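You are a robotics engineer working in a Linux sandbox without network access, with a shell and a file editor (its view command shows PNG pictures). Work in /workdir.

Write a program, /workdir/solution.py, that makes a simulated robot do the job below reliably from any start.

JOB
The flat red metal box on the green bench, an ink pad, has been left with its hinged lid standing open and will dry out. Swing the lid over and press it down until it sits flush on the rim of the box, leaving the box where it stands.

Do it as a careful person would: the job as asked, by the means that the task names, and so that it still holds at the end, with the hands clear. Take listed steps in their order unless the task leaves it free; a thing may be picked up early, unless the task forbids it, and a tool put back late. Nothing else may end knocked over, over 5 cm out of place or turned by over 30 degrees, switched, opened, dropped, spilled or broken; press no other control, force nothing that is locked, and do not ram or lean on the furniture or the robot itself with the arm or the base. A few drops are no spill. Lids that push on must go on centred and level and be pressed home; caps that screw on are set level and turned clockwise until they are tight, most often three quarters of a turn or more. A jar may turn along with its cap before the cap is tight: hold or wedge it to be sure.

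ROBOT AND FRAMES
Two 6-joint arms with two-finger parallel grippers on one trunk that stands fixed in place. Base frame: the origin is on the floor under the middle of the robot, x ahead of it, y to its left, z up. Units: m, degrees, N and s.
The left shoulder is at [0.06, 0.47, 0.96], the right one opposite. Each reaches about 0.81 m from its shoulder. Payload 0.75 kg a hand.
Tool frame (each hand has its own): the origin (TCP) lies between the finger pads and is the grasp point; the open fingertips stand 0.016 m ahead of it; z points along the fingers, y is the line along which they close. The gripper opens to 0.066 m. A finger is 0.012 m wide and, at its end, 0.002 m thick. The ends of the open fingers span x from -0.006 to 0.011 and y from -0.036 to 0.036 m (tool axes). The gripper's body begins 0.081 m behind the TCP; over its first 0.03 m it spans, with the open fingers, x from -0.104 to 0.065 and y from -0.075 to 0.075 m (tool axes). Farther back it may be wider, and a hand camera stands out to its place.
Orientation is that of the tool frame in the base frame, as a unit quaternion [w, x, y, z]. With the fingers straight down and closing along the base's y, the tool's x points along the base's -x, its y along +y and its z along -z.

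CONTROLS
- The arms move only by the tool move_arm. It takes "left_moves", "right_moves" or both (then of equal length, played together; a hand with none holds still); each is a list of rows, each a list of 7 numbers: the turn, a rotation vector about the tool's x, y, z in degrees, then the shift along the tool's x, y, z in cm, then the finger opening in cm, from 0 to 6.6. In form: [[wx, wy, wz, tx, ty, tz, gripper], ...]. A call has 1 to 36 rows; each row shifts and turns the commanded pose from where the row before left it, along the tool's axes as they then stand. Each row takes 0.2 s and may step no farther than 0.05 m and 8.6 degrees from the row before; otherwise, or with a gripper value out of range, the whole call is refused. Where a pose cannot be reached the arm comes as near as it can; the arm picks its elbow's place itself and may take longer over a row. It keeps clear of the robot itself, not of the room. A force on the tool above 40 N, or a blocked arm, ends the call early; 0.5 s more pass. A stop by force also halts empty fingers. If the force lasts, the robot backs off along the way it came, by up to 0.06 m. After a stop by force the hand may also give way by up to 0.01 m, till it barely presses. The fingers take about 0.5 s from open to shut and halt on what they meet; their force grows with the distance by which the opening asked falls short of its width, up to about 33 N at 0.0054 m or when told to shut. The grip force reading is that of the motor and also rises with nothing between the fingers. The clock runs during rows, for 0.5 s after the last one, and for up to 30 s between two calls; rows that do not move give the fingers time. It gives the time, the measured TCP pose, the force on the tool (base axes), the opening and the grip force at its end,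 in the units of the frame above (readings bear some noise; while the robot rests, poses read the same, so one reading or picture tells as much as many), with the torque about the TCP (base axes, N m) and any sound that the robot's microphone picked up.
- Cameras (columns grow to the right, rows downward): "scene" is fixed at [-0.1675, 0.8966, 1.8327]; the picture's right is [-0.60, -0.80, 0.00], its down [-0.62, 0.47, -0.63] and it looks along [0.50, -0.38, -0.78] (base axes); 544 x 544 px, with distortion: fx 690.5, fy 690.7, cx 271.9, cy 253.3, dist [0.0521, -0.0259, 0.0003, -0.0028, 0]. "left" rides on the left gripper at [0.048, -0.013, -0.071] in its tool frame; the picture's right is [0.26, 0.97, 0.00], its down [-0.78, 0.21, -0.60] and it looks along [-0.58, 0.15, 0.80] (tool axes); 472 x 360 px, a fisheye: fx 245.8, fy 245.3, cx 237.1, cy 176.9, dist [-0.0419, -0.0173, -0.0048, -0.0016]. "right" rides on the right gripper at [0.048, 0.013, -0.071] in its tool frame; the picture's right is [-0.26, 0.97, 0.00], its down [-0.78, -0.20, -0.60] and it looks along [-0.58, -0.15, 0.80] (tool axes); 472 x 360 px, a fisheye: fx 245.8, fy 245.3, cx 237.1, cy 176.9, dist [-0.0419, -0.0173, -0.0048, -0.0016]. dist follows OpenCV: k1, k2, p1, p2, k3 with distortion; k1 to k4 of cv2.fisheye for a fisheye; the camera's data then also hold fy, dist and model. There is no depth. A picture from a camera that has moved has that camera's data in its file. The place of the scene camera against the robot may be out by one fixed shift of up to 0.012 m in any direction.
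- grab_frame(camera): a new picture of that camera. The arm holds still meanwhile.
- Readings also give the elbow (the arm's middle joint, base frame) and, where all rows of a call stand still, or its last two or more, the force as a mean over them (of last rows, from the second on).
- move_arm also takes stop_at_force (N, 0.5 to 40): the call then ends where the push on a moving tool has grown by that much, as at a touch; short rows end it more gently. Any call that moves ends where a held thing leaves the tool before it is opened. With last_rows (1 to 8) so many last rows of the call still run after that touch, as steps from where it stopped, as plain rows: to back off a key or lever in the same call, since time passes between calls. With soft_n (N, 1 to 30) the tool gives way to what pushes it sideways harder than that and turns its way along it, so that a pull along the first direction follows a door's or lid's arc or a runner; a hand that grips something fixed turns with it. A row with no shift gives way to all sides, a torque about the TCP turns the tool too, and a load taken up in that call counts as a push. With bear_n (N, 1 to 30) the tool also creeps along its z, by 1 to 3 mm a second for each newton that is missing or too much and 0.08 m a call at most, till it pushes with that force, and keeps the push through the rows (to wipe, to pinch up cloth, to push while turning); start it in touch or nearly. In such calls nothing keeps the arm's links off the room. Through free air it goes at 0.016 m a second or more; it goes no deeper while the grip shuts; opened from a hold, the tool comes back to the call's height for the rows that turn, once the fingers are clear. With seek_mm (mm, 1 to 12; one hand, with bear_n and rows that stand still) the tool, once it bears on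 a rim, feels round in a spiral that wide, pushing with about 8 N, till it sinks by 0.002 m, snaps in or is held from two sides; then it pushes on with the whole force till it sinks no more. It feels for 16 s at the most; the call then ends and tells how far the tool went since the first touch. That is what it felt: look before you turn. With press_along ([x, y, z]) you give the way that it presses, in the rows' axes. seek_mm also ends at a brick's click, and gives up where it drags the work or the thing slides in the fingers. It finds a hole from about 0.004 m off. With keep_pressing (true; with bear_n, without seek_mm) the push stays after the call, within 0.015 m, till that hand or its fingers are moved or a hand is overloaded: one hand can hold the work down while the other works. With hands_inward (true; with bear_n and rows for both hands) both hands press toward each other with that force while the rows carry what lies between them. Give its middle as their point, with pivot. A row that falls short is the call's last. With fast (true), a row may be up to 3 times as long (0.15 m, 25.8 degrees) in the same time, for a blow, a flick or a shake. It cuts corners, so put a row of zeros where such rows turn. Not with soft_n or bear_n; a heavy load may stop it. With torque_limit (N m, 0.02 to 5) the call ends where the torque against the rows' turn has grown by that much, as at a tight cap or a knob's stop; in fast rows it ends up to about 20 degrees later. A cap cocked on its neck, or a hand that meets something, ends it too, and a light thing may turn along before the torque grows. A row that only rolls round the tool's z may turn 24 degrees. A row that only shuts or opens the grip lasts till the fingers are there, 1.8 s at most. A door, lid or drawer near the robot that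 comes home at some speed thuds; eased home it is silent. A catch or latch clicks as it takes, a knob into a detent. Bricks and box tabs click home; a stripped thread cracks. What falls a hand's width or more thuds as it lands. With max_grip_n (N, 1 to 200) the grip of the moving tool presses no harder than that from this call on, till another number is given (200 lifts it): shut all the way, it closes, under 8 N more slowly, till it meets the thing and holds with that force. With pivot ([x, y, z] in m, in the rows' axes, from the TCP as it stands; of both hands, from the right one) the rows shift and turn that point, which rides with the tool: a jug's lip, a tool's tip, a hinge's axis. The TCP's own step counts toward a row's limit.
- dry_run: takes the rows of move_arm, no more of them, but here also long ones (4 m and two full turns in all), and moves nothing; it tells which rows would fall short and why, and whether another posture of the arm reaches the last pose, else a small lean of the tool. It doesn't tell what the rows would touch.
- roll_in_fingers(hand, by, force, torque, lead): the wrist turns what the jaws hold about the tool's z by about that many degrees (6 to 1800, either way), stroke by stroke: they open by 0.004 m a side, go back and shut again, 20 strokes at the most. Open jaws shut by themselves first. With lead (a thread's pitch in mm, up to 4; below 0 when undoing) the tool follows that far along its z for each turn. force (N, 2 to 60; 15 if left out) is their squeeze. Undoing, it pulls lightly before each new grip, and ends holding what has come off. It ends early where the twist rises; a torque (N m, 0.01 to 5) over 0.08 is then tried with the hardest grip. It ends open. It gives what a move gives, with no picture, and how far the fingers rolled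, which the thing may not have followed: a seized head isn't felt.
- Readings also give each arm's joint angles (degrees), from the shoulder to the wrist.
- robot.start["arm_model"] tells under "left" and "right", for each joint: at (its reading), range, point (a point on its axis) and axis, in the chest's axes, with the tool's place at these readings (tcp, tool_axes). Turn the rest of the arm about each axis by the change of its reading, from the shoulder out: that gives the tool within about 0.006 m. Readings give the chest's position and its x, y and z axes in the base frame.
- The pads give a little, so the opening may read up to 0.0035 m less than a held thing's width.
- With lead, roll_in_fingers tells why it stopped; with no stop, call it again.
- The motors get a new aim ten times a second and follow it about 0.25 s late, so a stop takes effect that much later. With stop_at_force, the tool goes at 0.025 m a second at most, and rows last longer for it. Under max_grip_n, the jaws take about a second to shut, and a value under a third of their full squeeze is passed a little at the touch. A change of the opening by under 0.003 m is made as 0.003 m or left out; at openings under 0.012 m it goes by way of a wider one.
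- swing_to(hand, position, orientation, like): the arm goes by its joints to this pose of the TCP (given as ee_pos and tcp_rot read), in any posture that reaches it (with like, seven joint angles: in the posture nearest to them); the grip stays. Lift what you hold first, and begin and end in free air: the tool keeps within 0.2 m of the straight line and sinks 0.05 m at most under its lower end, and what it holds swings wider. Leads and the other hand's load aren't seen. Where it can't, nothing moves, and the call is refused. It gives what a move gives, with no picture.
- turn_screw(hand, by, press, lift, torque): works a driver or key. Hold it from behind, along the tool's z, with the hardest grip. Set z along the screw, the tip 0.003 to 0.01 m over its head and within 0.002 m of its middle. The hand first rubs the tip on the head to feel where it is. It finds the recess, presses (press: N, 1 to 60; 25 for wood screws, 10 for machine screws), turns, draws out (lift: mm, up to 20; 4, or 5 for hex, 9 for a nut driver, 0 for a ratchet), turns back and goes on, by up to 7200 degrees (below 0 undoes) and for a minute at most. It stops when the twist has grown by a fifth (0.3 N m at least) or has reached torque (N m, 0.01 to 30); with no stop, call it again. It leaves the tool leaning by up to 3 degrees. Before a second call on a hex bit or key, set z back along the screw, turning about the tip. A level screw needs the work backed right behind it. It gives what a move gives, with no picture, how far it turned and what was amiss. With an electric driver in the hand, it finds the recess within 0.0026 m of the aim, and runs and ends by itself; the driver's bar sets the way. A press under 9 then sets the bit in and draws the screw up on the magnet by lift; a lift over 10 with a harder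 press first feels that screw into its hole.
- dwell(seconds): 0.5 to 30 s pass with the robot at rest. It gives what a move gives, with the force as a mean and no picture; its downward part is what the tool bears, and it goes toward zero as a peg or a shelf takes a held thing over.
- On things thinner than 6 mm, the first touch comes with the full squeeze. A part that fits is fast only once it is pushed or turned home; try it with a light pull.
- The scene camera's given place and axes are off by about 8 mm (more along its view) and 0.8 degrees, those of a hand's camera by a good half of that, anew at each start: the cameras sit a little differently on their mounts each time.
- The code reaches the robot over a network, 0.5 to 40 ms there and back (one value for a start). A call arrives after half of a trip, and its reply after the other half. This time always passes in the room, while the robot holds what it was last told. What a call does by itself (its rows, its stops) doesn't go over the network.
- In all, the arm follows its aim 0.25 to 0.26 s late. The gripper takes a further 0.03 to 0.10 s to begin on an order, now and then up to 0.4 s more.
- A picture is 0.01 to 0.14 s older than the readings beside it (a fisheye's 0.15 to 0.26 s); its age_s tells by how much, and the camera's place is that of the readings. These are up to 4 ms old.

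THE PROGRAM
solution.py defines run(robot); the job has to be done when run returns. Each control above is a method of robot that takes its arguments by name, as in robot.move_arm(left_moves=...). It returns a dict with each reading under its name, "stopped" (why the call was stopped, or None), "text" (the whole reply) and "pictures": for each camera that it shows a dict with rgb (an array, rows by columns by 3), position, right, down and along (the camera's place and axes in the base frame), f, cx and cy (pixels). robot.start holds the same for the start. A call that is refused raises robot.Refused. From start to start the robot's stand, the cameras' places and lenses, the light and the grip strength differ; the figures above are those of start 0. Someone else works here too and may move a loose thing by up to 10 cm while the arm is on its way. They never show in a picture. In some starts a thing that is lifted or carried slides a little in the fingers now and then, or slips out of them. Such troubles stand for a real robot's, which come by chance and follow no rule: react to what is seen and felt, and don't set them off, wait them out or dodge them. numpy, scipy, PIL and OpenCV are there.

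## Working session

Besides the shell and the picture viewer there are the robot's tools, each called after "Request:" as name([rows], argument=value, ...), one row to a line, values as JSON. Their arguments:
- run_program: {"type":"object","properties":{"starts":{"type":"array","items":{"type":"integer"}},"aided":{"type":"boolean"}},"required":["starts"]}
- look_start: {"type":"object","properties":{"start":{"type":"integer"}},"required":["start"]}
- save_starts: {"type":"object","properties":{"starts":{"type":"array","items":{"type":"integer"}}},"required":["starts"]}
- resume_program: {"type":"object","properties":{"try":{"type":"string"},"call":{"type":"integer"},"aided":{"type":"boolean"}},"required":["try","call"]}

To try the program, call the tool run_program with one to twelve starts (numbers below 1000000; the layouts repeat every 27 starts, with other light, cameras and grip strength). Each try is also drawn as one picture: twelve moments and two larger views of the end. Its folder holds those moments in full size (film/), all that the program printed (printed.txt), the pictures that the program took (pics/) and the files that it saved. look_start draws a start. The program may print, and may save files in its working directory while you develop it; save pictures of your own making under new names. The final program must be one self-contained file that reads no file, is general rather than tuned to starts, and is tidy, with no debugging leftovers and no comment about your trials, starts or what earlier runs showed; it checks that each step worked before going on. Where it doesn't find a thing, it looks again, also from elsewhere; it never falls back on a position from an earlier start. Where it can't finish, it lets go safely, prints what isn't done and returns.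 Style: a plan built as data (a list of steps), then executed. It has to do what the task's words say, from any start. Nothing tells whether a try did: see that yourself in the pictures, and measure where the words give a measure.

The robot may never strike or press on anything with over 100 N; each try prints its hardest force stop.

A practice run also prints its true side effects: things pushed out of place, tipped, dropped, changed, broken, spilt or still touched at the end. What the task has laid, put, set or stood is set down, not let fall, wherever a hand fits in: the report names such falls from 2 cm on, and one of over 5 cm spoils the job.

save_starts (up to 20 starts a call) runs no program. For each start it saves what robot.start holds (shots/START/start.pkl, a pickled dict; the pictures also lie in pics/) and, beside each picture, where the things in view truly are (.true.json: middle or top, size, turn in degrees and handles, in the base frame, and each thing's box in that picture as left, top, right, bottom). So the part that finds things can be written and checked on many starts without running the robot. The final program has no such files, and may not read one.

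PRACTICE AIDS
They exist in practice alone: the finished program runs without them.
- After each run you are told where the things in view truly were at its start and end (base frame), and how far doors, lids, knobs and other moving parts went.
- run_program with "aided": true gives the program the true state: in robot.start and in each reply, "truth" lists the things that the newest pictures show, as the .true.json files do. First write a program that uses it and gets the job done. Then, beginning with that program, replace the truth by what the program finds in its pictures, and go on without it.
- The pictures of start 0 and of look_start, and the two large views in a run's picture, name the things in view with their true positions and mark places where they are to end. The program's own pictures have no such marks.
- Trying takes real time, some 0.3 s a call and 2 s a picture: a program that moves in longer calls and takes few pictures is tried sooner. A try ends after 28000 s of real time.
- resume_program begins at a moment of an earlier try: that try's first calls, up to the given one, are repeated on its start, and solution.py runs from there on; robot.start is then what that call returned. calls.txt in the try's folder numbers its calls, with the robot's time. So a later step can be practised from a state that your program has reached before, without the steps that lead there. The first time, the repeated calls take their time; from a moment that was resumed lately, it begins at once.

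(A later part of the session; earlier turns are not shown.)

View /workdir/dev/m0.png

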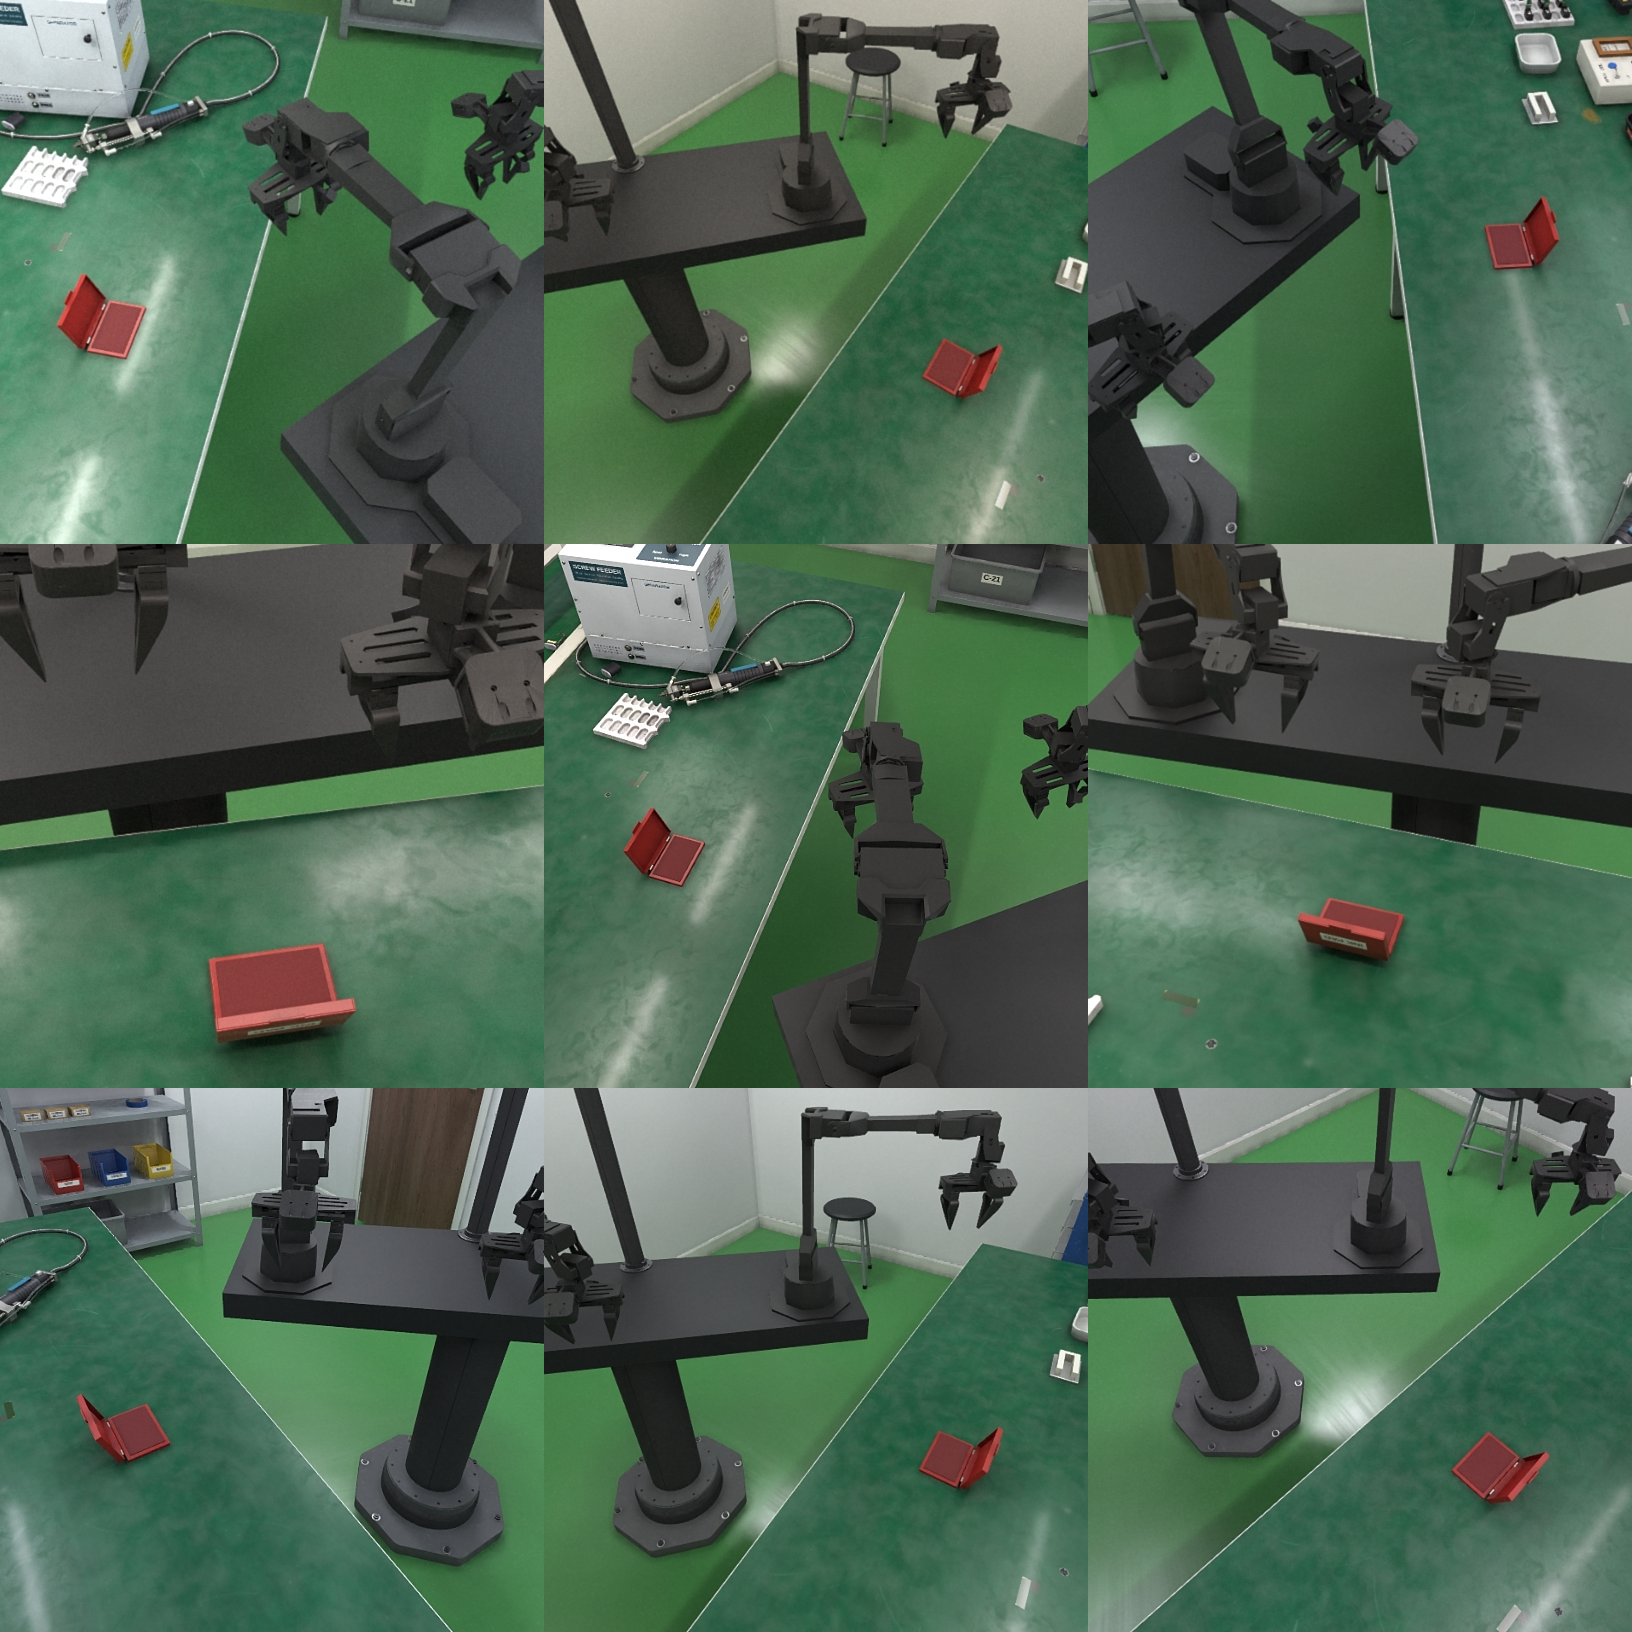

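View /workdir/dev/m1.png

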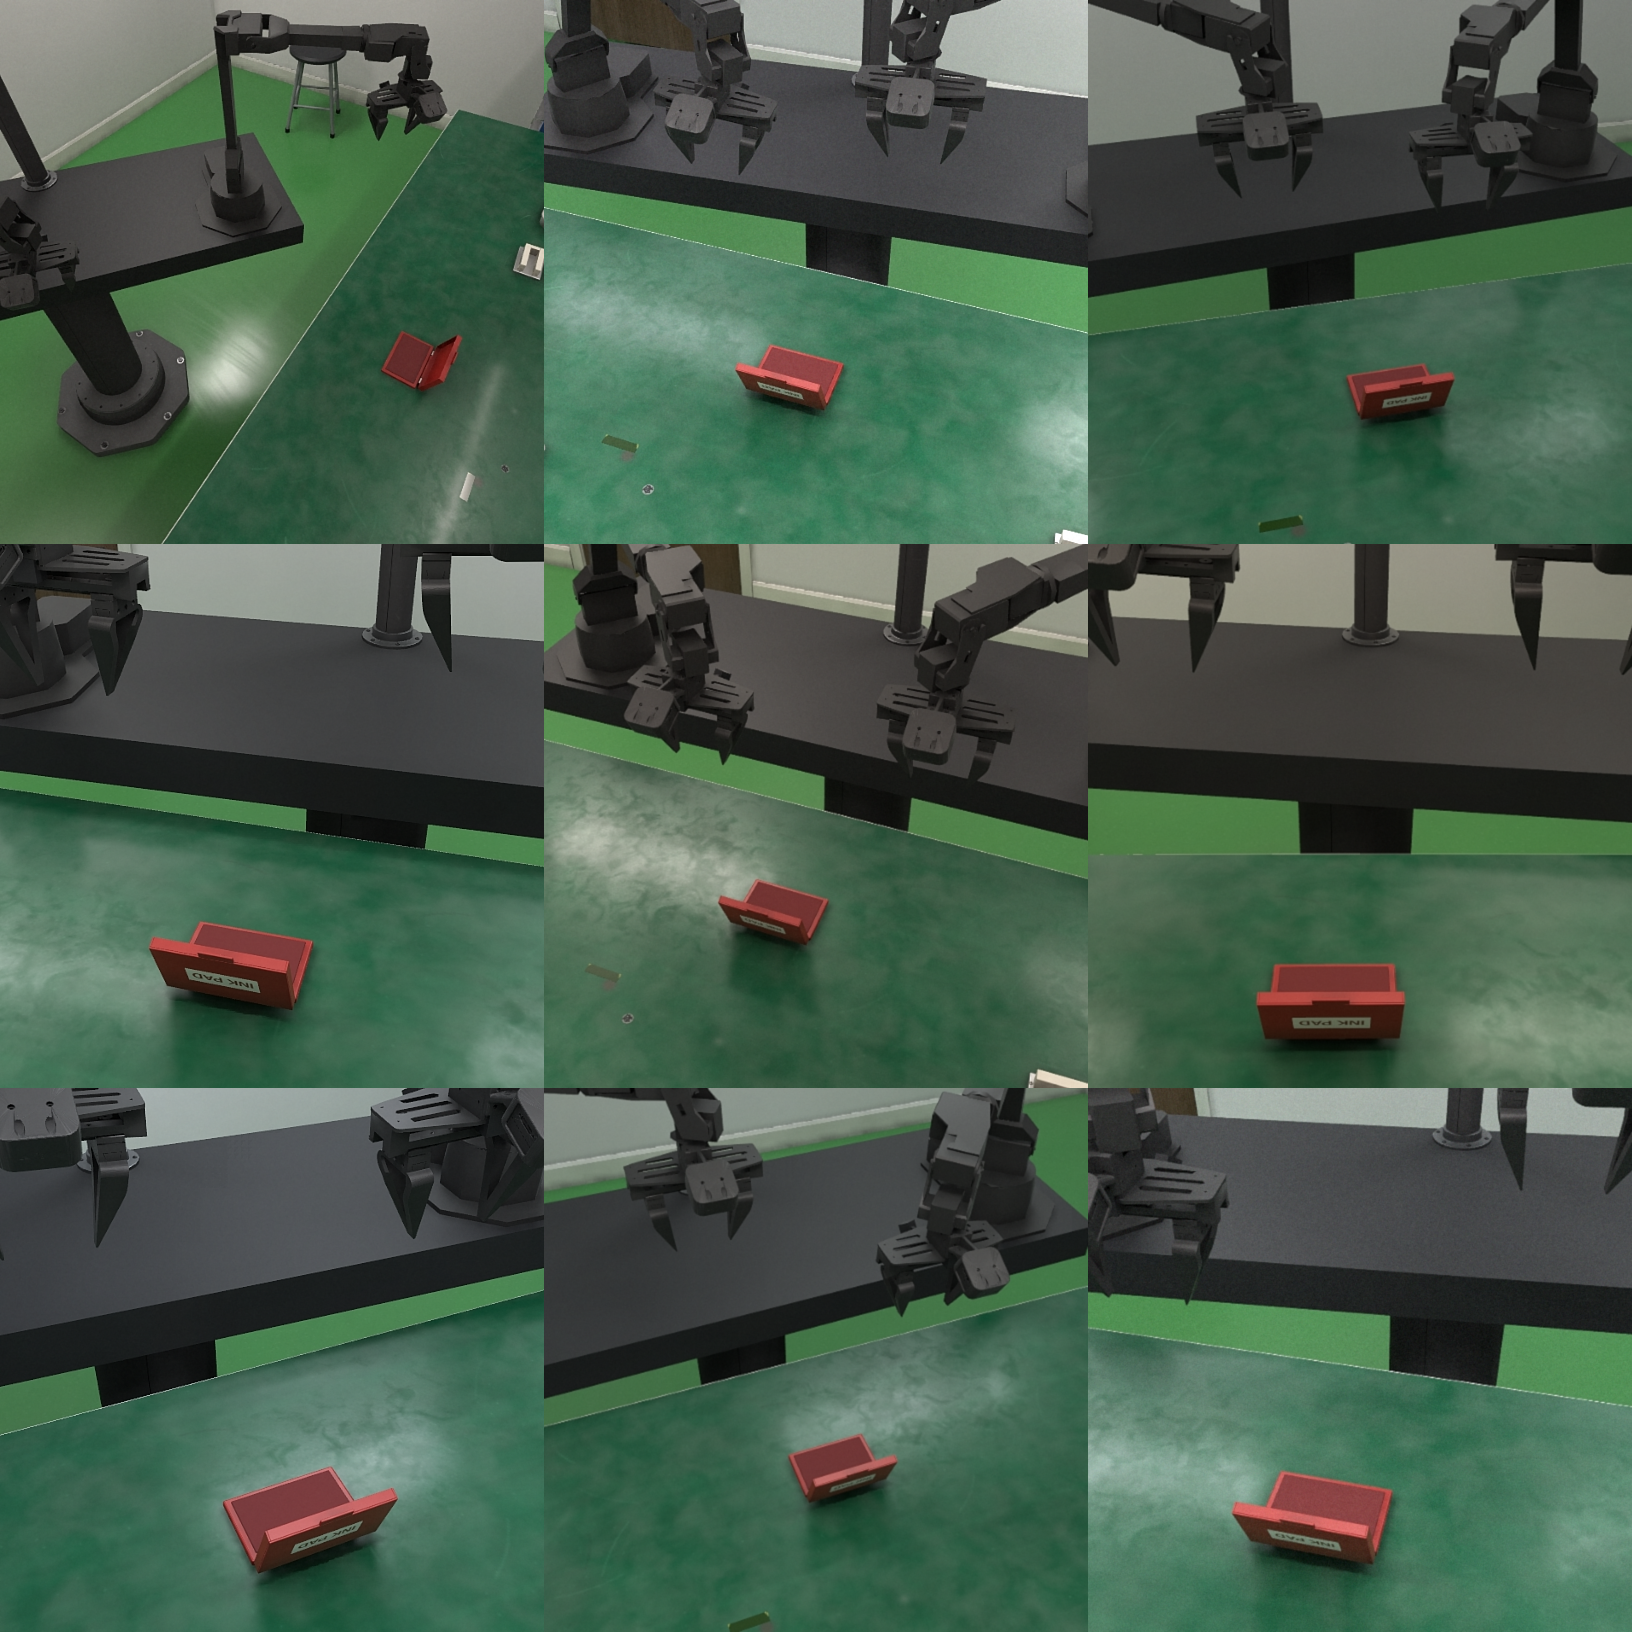

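View /workdir/dev/m2.png

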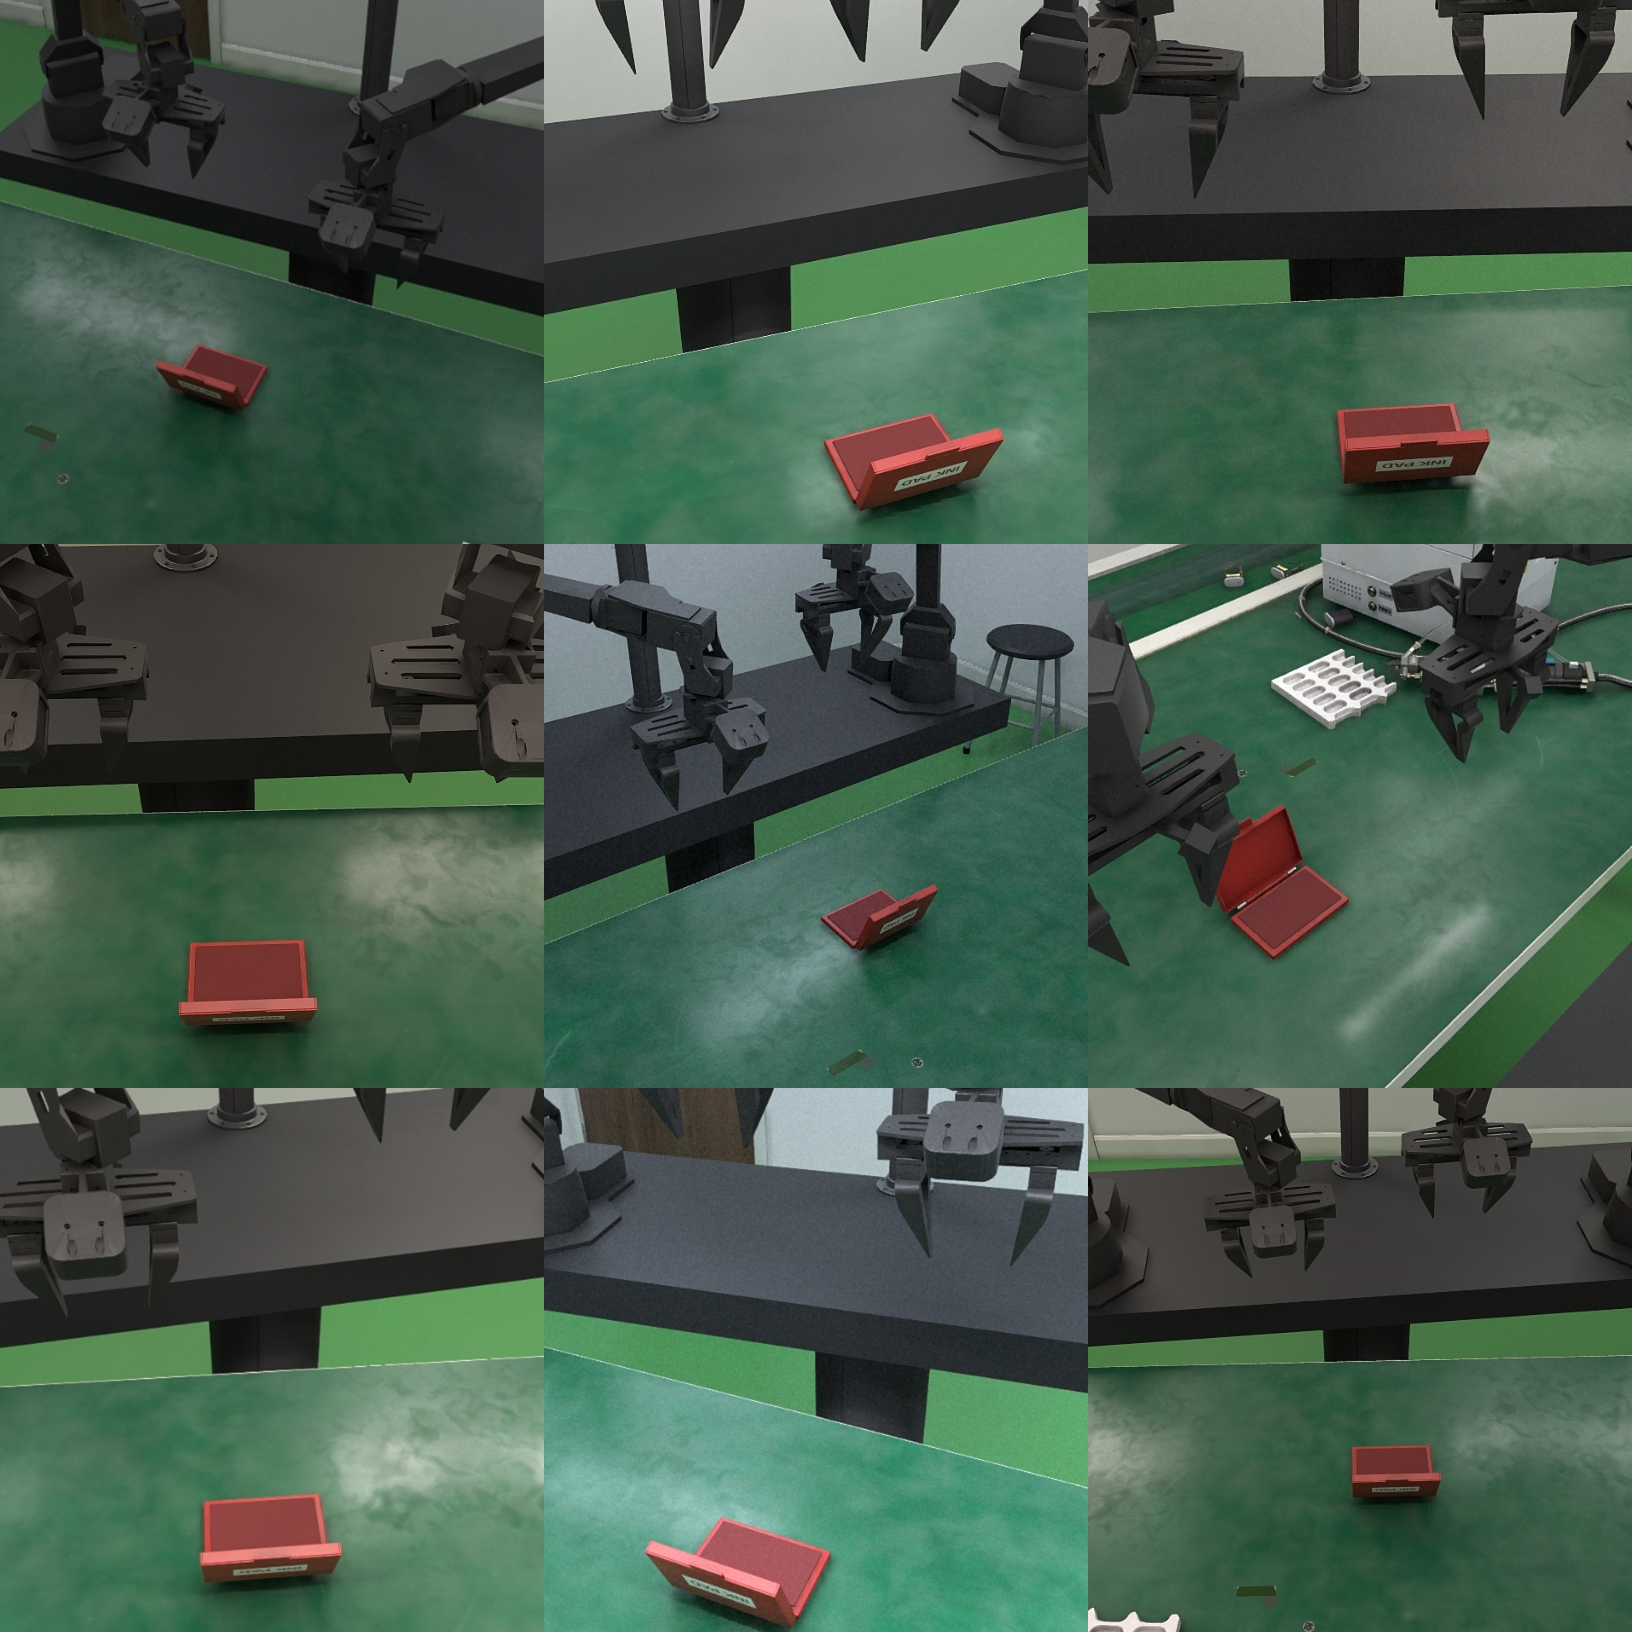

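```bash
cd /workdir; cat > dev/zoom.py <<'E'
import pickle,numpy as np,json,cv2
from PIL import Image
ims=[]
for i in [23,19,12,30,6,29,27,3,9]:
    s=pickle.load(open(f'shots/{i}/start.pkl','rb'))
    t=json.load(open(f'shots/{i}/pics/000_scene.true.json'))
    b=np.array([x['box'] for x in t['things'] if x['name'].startswith('ink')])
    l,tp,r,bo=b[:,0].min(),b[:,1].min(),b[:,2].max(),b[:,3].max()
    c=((l+r)/2,(tp+bo)/2); h=max(r-l,bo-tp)*0.62
    im=Image.fromarray(s['pictures']['scene']['rgb']).crop((int(c[0]-h),int(c[1]-h),int(c[0]+h),int(c[1]+h))).resize((500,500),Image.BICUBIC)
    ims.append(np.array(im))
Image.fromarray(np.vstack([np.hstack(ims[r*3:r*3+3]) for r in range(3)])).save('dev/z.png')
E
python3 dev/zoom.py
python3 - <<'E'
import json,glob,numpy as np
for i in range(27):
    seen={}
    for j in (i,i+27):
        for f in glob.glob(f'/workdir/shots/{j}/pics/*.true.json'):
            for t in json.load(open(f))['things']: seen[t['name']]=t
    p=np.array(seen['ink pad lid']['pivot'])
    o=sorted((round(float(np.linalg.norm(np.array(t['centre'])[:2]-p[:2])),2),n,t.get('size')) for n,t in seen.items() if not n.startswith('ink'))
    print(i,p,seen['ink pad lid']['axis'],o[:4])
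E
```

```text
0 [0.564 0.722 0.768] [-0.65, 0.76, 0.0] []
1 [0.611 0.684 0.768] [-0.66, 0.75, 0.0] [(0.42, 'module holder', [0.09, 0.06, 0.03])]
2 [0.467 0.762 0.768] [-0.7, 0.71, 0.0] []
3 [0.462 0.066 0.768] [0.04, 1.0, 0.0] [(0.21, 'round sticker', [0.014, 0.013, 0.0]), (0.22, 'tape strip', [0.047, 0.012, 0.0]), (0.42, 'module holder', [0.09, 0.06, 0.03]), (0.43, 'reject tub', [0.125, 0.092, 0.034])]
4 [0.572 0.711 0.768] [-0.77, 0.64, 0.0] []
5 [ 0.503 -0.044  0.768] [0.07, 1.0, 0.0] [(0.21, 'round sticker', [0.014, 0.013, 0.0]), (0.22, 'tape strip', [0.047, 0.012, 0.0]), (0.42, 'module holder', [0.09, 0.06, 0.03])]
6 [ 0.557 -0.705  0.768] [0.77, 0.64, 0.0] [(0.22, 'tape strip', [0.047, 0.012, 0.0]), (0.51, 'auto-feed screwdriver', [0.33, 0.088, 0.044]), (0.55, 'screwdriver trigger', None), (0.56, 'clear screw tube', None)]
7 [0.587 0.685 0.768] [-0.74, 0.67, 0.0] [(0.42, 'module holder', [0.09, 0.06, 0.03]), (0.62, 'pass tub', [0.125, 0.092, 0.034])]
8 [0.623 0.665 0.768] [-0.67, 0.74, 0.0] [(0.41, 'module holder', [0.09, 0.06, 0.03])]
9 [0.579 0.715 0.768] [-0.63, 0.78, 0.0] []
10 [0.525 0.028 0.768] [0.09, 1.0, 0.0] [(0.21, 'round sticker', [0.014, 0.013, 0.0]), (0.22, 'tape strip', [0.047, 0.012, 0.0]), (0.4, 'torn foam tray', [0.134, 0.144, 0.014]), (0.41, 'module holder', [0.09, 0.06, 0.03])]
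11 [ 0.535 -0.018  0.768] [0.08, 1.0, 0.0] [(0.22, 'tape strip', [0.047, 0.012, 0.0]), (0.42, 'module holder', [0.09, 0.06, 0.03])]
12 [ 0.454 -0.065  0.768] [0.02, 1.0, 0.0] [(0.21, 'round sticker', [0.014, 0.013, 0.0]), (0.22, 'tape strip', [0.047, 0.012, 0.0]), (0.4, 'torn foam tray', [0.134, 0.144, 0.014]), (0.41, 'module holder', [0.09, 0.06, 0.03])]
13 [0.492 0.014 0.768] [0.0, 1.0, 0.0] [(0.21, 'round sticker', [0.014, 0.013, 0.0]), (0.22, 'tape strip', [0.047, 0.012, 0.0]), (0.4, 'torn foam tray', [0.134, 0.144, 0.014]), (0.42, 'module holder', [0.09, 0.06, 0.03])]
14 [0.508 0.035 0.768] [-0.11, 0.99, 0.0] [(0.22, 'tape strip', [0.047, 0.012, 0.0]), (0.42, 'module holder', [0.09, 0.06, 0.03])]
15 [0.478 0.036 0.768] [-0.05, 1.0, 0.0] [(0.22, 'tape strip', [0.047, 0.012, 0.0]), (0.42, 'module holder', [0.09, 0.06, 0.03])]
16 [0.477 0.006 0.768] [0.02, 1.0, 0.0] [(0.22, 'tape strip', [0.047, 0.012, 0.0]), (0.41, 'module holder', [0.09, 0.06, 0.03])]
17 [ 0.514 -0.096  0.768] [0.09, 1.0, 0.0] [(0.22, 'tape strip', [0.047, 0.012, 0.0]), (0.4, 'torn foam tray', [0.134, 0.144, 0.014]), (0.51, 'auto-feed screwdriver', [0.33, 0.088, 0.044]), (0.55, 'screwdriver trigger', None)]
18 [ 0.484 -0.028  0.768] [0.02, 1.0, 0.0] [(0.21, 'round sticker', [0.014, 0.013, 0.0]), (0.22, 'tape strip', [0.047, 0.012, 0.0]), (0.41, 'module holder', [0.09, 0.06, 0.03])]
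19 [0.538 0.011 0.768] [0.03, 1.0, 0.0] []
20 [0.489 0.031 0.768] [-0.04, 1.0, 0.0] [(0.22, 'tape strip', [0.047, 0.012, 0.0]), (0.4, 'torn foam tray', [0.134, 0.144, 0.014]), (0.51, 'auto-feed screwdriver', [0.33, 0.088, 0.044]), (0.55, 'screwdriver trigger', None)]
21 [0.464 0.059 0.768] [0.02, 1.0, 0.0] [(0.22, 'tape strip', [0.047, 0.012, 0.0]), (0.4, 'torn foam tray', [0.134, 0.144, 0.014]), (0.42, 'module holder', [0.09, 0.06, 0.03])]
22 [ 0.502 -0.001  0.768] [0.0, 1.0, 0.0] [(0.21, 'round sticker', [0.014, 0.013, 0.0]), (0.22, 'tape strip', [0.047, 0.012, 0.0]), (0.4, 'torn foam tray', [0.134, 0.144, 0.014]), (0.51, 'auto-feed screwdriver', [0.33, 0.088, 0.044])]
23 [0.513 0.015 0.768] [-0.02, 1.0, 0.0] [(0.21, 'round sticker', [0.014, 0.013, 0.0]), (0.22, 'tape strip', [0.047, 0.012, 0.0]), (0.4, 'torn foam tray', [0.134, 0.144, 0.014]), (0.42, 'module holder', [0.09, 0.06, 0.03])]
24 [ 0.508 -0.098  0.768] [0.12, 0.99, 0.0] [(0.22, 'tape strip', [0.047, 0.012, 0.0])]
25 [ 0.535 -0.003  0.768] [0.12, 0.99, 0.0] []
26 [ 0.494 -0.014  0.768] [0.07, 1.0, 0.0] [(0.21, 'round sticker', [0.014, 0.013, 0.0]), (0.22, 'tape strip', [0.047, 0.012, 0.0])]
```

View /workdir/dev/z.png

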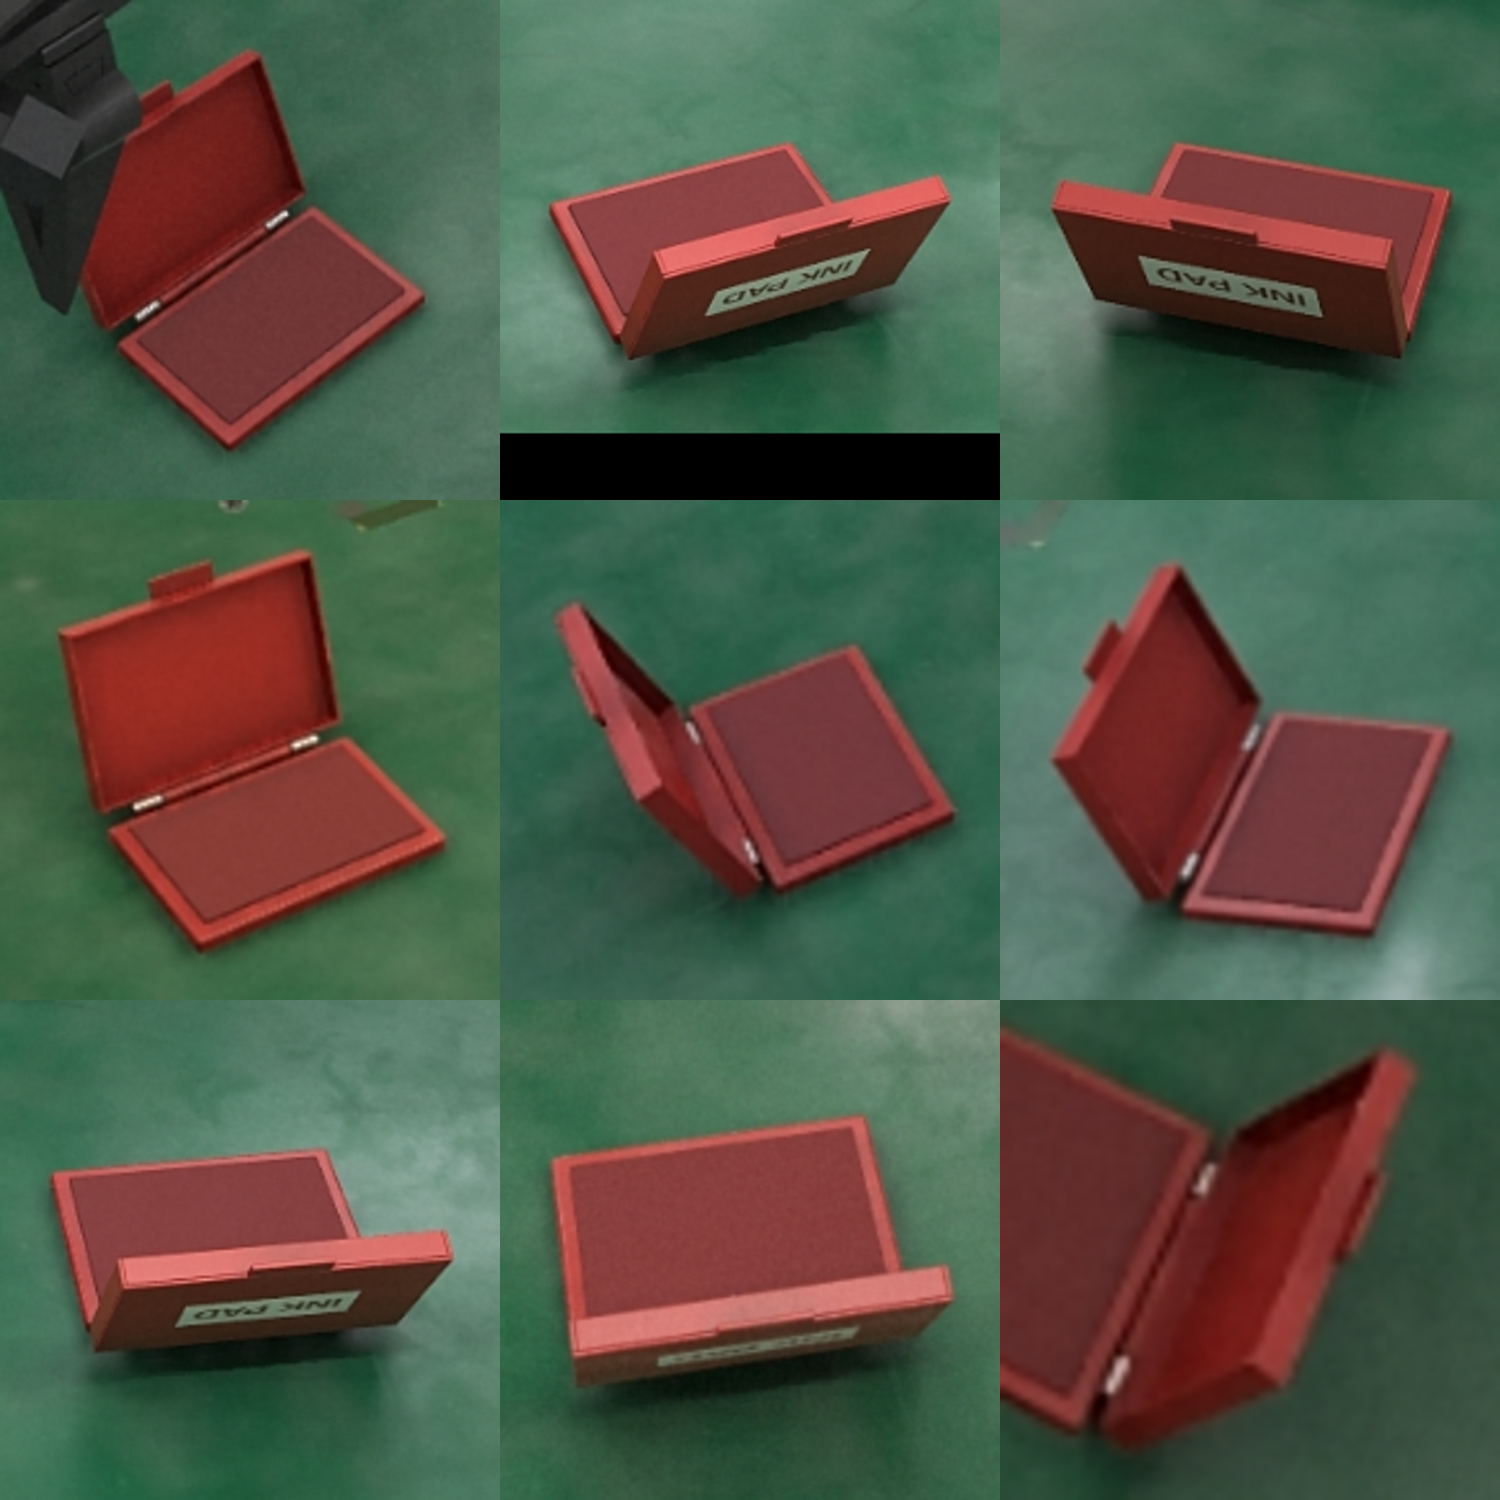

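```bash
cd /workdir; cat > solution.py <<'E'
import numpy as np, pickle
from scipy.spatial.transform import Rotation as Rot
np.set_printoptions(precision=4, suppress=True, linewidth=160)
UP=np.array([0,0,1.])
def unit(v): return np.asarray(v,float)/np.linalg.norm(v)
def pose(r,h):
    q=r[h+'_tcp_rot']; return np.array(r[h+'_ee_pos']), Rot.from_quat([q[1],q[2],q[3],q[0]]).as_matrix()
def run(robot):
    log=[]
    st=robot.start
    def things(r):
        t=r.get('truth')
        if isinstance(t,dict): t=t.get('things',t)
        return {x['name']:x for x in (t or [])}
    lid=things(st)['ink pad lid']
    piv=np.array(lid['pivot']); v=unit(lid['axis']); u=np.cross(v,UP)
    h='left' if piv[1]>0 else 'right'
    sh=np.array([0.06,0.47 if h=='left' else -0.47,0.96])
    S={'r':st}
    S['p'],S['R']=pose(st,h)
    def rows_to(way,grip,step=0.03,turn=7):
        p,R=S['p'],S['R']; rows=[]
        for p1,R1 in way:
            rv=Rot.from_matrix(R.T@R1).as_rotvec()
            n=max(1,int(np.ceil(max(np.linalg.norm(p1-p)/step,np.degrees(np.linalg.norm(rv))/turn))))
            d=(p1-p)/n
            for i in range(n):
                rows.append([*np.degrees(rv/n),*(R.T@d*100),grip])
                R=R@Rot.from_rotvec(rv/n).as_matrix()
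            p=p1
        return [[float(x) for x in r] for r in rows],p,R
    def go(name,way,grip,step=0.03,**kw):
        rows,p,R=rows_to(way,grip,step)
        r=robot.move_arm(**{h+'_moves':rows},**kw)
        S['p'],S['R'],S['r']=p,R,r
        pm,Rm=pose(r,h)
        T=things(r)
        print(name,len(rows),'t',r['t'],'err mm',(pm-p)*1000,'rot',np.degrees(Rot.from_matrix(Rm@R.T).as_rotvec()).round(1),'F',r[h+'_force'],'stop',r['stopped'],'pics',list(r.get('pictures',{})))
        print('     q',r[h+'_joint angles'],'lid',T.get('ink pad lid',{}).get('now'),T.get('ink pad lid',{}).get('pivot'),T.get('ink pad',{}).get('tilt'),r.get('sound'))
        log.append((name,p,R,r))
        return r
    def orient(tip,reach=0.575):
        out=unit((tip-sh)*[1,1,0])
        for a in np.radians(np.arange(0,60,1)):
            z=out*np.sin(a)-UP*np.cos(a)
            if np.linalg.norm(tip-z*0.216-sh)<reach: break
        y=unit(v-z*(v@z))
        return np.column_stack([np.cross(y,z),y,z]),np.degrees(a)
    def at(tip,R): return (tip-R[:,2]*0.016,R)
    def grab(name,cam):
        r=robot.grab_frame(camera=cam); log.append((name,S['p'],S['R'],r))
        T=things(r); print('  grab',cam,r['t'],T.get('ink pad lid'),T.get('ink pad'))
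    Rl,a=orient(piv-u*0.15+UP*0.15); print('look lean',a)
    r=go('look',[at(piv-u*0.13+UP*0.15,Rl)],6.6)
    print(r['text']); print(list(r))
    grab('look',h)
    T=things(log[-1][3]); piv=np.array(T['ink pad lid']['pivot']); v=unit(T['ink pad lid']['axis']); u=np.cross(v,UP)
    def lidpt(ang,r,off):
        a=np.radians(ang); return piv+(-u*np.cos(a)+UP*np.sin(a))*r+(u*np.sin(a)+UP*np.cos(a))*off
    p0=lidpt(110,0.06,0.035)
    R,a=orient(p0); print('lean',a)
    rows,_,_=rows_to([at(p0+UP*0.07,R)],0); print(robot.dry_run(**{h+'_moves':rows}))
    go('over',[at(p0+UP*0.07,R)],0)
    go('down',[at(p0,R)],0,step=0.015)
    grab('down',h); grab('down','scene')
    for ang in (110,100,90,75,60,45,30,15):
        go(f'arc{ang}',[at(lidpt(ang,0.06,0.010),R)],0,step=0.008)
        grab(f'arc{ang}',h)
    go('press',[at(lidpt(0,0.06,0.012),R)],0,step=0.008)
    grab('press',h)
    for k in range(4):
        r=go('press',[(S['p']-UP*0.006,R)],0,step=0.003); print(r['text'])
        grab('press',h)
    go('up',[(S['p']+UP*0.08,R)],0)
    go('look',[at(piv-u*0.13+UP*0.15,Rl)],6.6)
    grab('end',h); grab('end','scene')
    pickle.dump(log,open('log.pkl','wb'))
E
```

```text
(no output)
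```

Request:
run_program(starts=[0,19], aided=true)

```text
start 0: the program crashed; ended at 2 s after 2 calls; force stops 0; side effects: none; picture: runs/003_start0/film.png
truly, at the start (base frame, m): ink pad lid middle [0.58, 0.736, 0.803], turned to 110.4 degrees (shut 0.0, open 120.0); ink pad middle [0.535, 0.697, 0.765], turned -49.0 degrees
truly, at the end (base frame, m): ink pad lid middle [0.58, 0.736, 0.803], turned to 110.4 degrees (shut 0.0, open 120.0); ink pad middle [0.535, 0.697, 0.765], turned -49.0 degrees; tape strip middle [0.779, 0.68, 0.76], turned -50.0 degrees; round sticker middle [0.772, 0.758, 0.76], turned 21.0 degrees
truly, parts that move: ink pad lid turns from 0 (shut) to 120 (open) degrees: 110.4 at the start, 110.4 to 110.4 on the way, 110.4 at the end
look lean 0.0
look 9 t 2.4 err mm [-4.7049 -4.1042  0.4   ] rot [-0.4  0.2 -0.4] F [-15.4, -7.6, -2.0] stop None pics []
     q [-22.3, 17.9, 0.0, 90.2, 0.3, 72.3, 17.6] lid 110.4 [0.564, 0.722, 0.768] 0 None
t: 2.4
left_ee_pos: [0.4605, 0.6334, 0.9344]
left_tcp_rot: [-0.003, -0.343, 0.939, -0.003]
left_force: [-15.4, -7.6, -2.0]
left_torque: [-0.14, 0.2, 0.01]
left_width: 0.066
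left_grip_force: 0.0
left_joint angles: [-22.3, 17.9, 0.0, 90.2, 0.3, 72.3, 17.6]
left_elbow: [0.198, 0.527, 1.2271]
right_ee_pos: [0.2846, 0.0505, 0.942]
right_tcp_rot: [-0.003, -0.001, 1.0, -0.007]
right_force: [5.3, 12.3, 3.8]
right_torque: [-0.16, -0.03, 0.02]
right_width: 0.066
right_grip_force: 0.1
right_joint angles: [66.6, 52.0, 0.0, 29.4, 0.0, 99.4, 66.5]
right_elbow: [0.1681, -0.219, 1.0981]
left joints allow a turn about the tool's z of: [190.0, -150.0]
chest position: [-0.0001, -0.0001, 0.96]
chest axes: [[1.0, 0.0, 0.0], [0.0, 1.0, 0.0], [0.0, 0.0, 1.0]]
['stopped', 'text', 't', 'left_ee_pos', 'left_tcp_rot', 'left_force', 'left_torque', 'left_width', 'left_grip_force', 'left_joint angles', 'left_elbow', 'right_ee_pos', 'right_tcp_rot', 'right_force', 'right_torque', 'right_width', 'right_grip_force', 'right_joint angles', 'right_elbow', "left joints allow a turn about the tool's z of", 'chest position', 'chest axes', 'truth', 'pictures']
Traceback (most recent call last):
  File "solution.py", line 56, in run
    grab('look',h)
    ~~~~^^^^^^^^^^
  File "solution.py", line 52, in grab
    T=things(r); print('  grab',cam,r['t'],T.get('ink pad lid'),T.get('ink pad'))
                                    ~^^^^^
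KeyError: 't'

start 19: the program crashed; ended at 2 s after 2 calls; force stops 0; side effects: none; picture: runs/003_start19/film.png
truly, at the start (base frame, m): ink pad lid middle [0.56, 0.01, 0.803], turned to 110.4 degrees (shut 0.0, open 120.0); ink pad middle [0.5, 0.012, 0.765], turned -92.0 degrees
truly, at the end (base frame, m): ink pad lid middle [0.56, 0.01, 0.803], turned to 110.4 degrees (shut 0.0, open 120.0); ink pad middle [0.5, 0.012, 0.765], turned -92.0 degrees; tape strip middle [0.668, -0.166, 0.76], turned -92.0 degrees
truly, parts that move: ink pad lid turns from 0 (shut) to 120 (open) degrees: 110.4 at the start, 110.4 to 110.4 on the way, 110.4 at the end
look lean 4.0
look 7 t 2.0 err mm [-1.0052  0.1968  3.239 ] rot [-0. -0. -0.] F [-18.5, 23.8, -5.8] stop None pics []
     q [52.6, 46.1, 0.0, 41.7, 0.1, 88.2, 50.7] lid 110.4 [0.538, 0.011, 0.768] 0 None
t: 2.0
left_ee_pos: [0.4064, 0.016, 0.9372]
left_tcp_rot: [0.021, 0.016, 0.999, -0.028]
left_force: [-18.5, 23.8, -5.8]
left_torque: [-0.26, -0.35, 0.02]
left_width: 0.0659
left_grip_force: 0.0
left_joint angles: [52.6, 46.1, 0.0, 41.7, 0.1, 88.2, 50.7]
left_elbow: [0.2161, 0.2649, 1.125]
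right_ee_pos: [0.2687, -0.1083, 1.0729]
right_tcp_rot: [-0.003, 0.0, 1.0, -0.006]
right_force: [-2.7, -2.7, -3.1]
right_torque: [0.24, -0.27, 0.02]
right_width: 0.0659
right_grip_force: 0.1
right_joint angles: [60.0, 12.3, 0.0, 71.5, 0.1, 97.0, 60.0]
right_elbow: [0.1209, -0.364, 1.24]
left joints allow a turn about the tool's z of: [220.0, -120.0]
chest position: [0.0002, 0.0001, 0.96]
chest axes: [[1.0, 0.0, 0.0], [0.0, 1.0, 0.0], [0.0, 0.0, 1.0]]
['stopped', 'text', 't', 'left_ee_pos', 'left_tcp_rot', 'left_force', 'left_torque', 'left_width', 'left_grip_force', 'left_joint angles', 'left_elbow', 'right_ee_pos', 'right_tcp_rot', 'right_force', 'right_torque', 'right_width', 'right_grip_force', 'right_joint angles', 'right_elbow', "left joints allow a turn about the tool's z of", 'chest position', 'chest axes', 'truth', 'pictures']
Traceback (most recent call last):
  File "solution.py", line 56, in run
    grab('look',h)
    ~~~~^^^^^^^^^^
  File "solution.py", line 52, in grab
    T=things(r); print('  grab',cam,r['t'],T.get('ink pad lid'),T.get('ink pad'))
                                    ~^^^^^
KeyError: 't'
```

```bash
cd /workdir; sed -i "s/print('  grab',cam,r\['t'\],/print('  grab',cam,/" solution.py; sed -i "s/T.get('ink pad lid'),T.get('ink pad'))/[T.get('ink pad lid',{}).get(k) for k in ('now','pivot')],[T.get('ink pad',{}).get(k) for k in ('centre','yaw','tilt')])/" solution.py; sed -i "s/print(r\['text'\]); print(list(r))/pass/; s/; print(r\['text'\])$/; print(r['text'].split('chest axes')[-1][50:])/" solution.py; grep -n "grab',cam" solution.py; ls -R runs | head -40
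```

```text
52:        T=things(r); print('  grab',cam,[T.get('ink pad lid',{}).get(k) for k in ('now','pivot')],[T.get('ink pad',{}).get(k) for k in ('centre','yaw','tilt')])
runs:
003_start0
003_start19

runs/003_start0:
calls.txt
film
film.png
pics
printed.txt
solution.py

runs/003_start0/film:
00_0s.png
01_0s.png
02_0s.png
03_0s.png
04_0s.png
05_0s.png
06_2s.png
07_2s.png
08_2s.png
09_2s.png
10_2s.png
11_2s.png

runs/003_start0/pics:
000_left.json
000_left.png
000_right.json
000_right.png
000_scene.json
000_scene.png
002_left.json
002_left.png

runs/003_start19:
calls.txt
film
film.png
```

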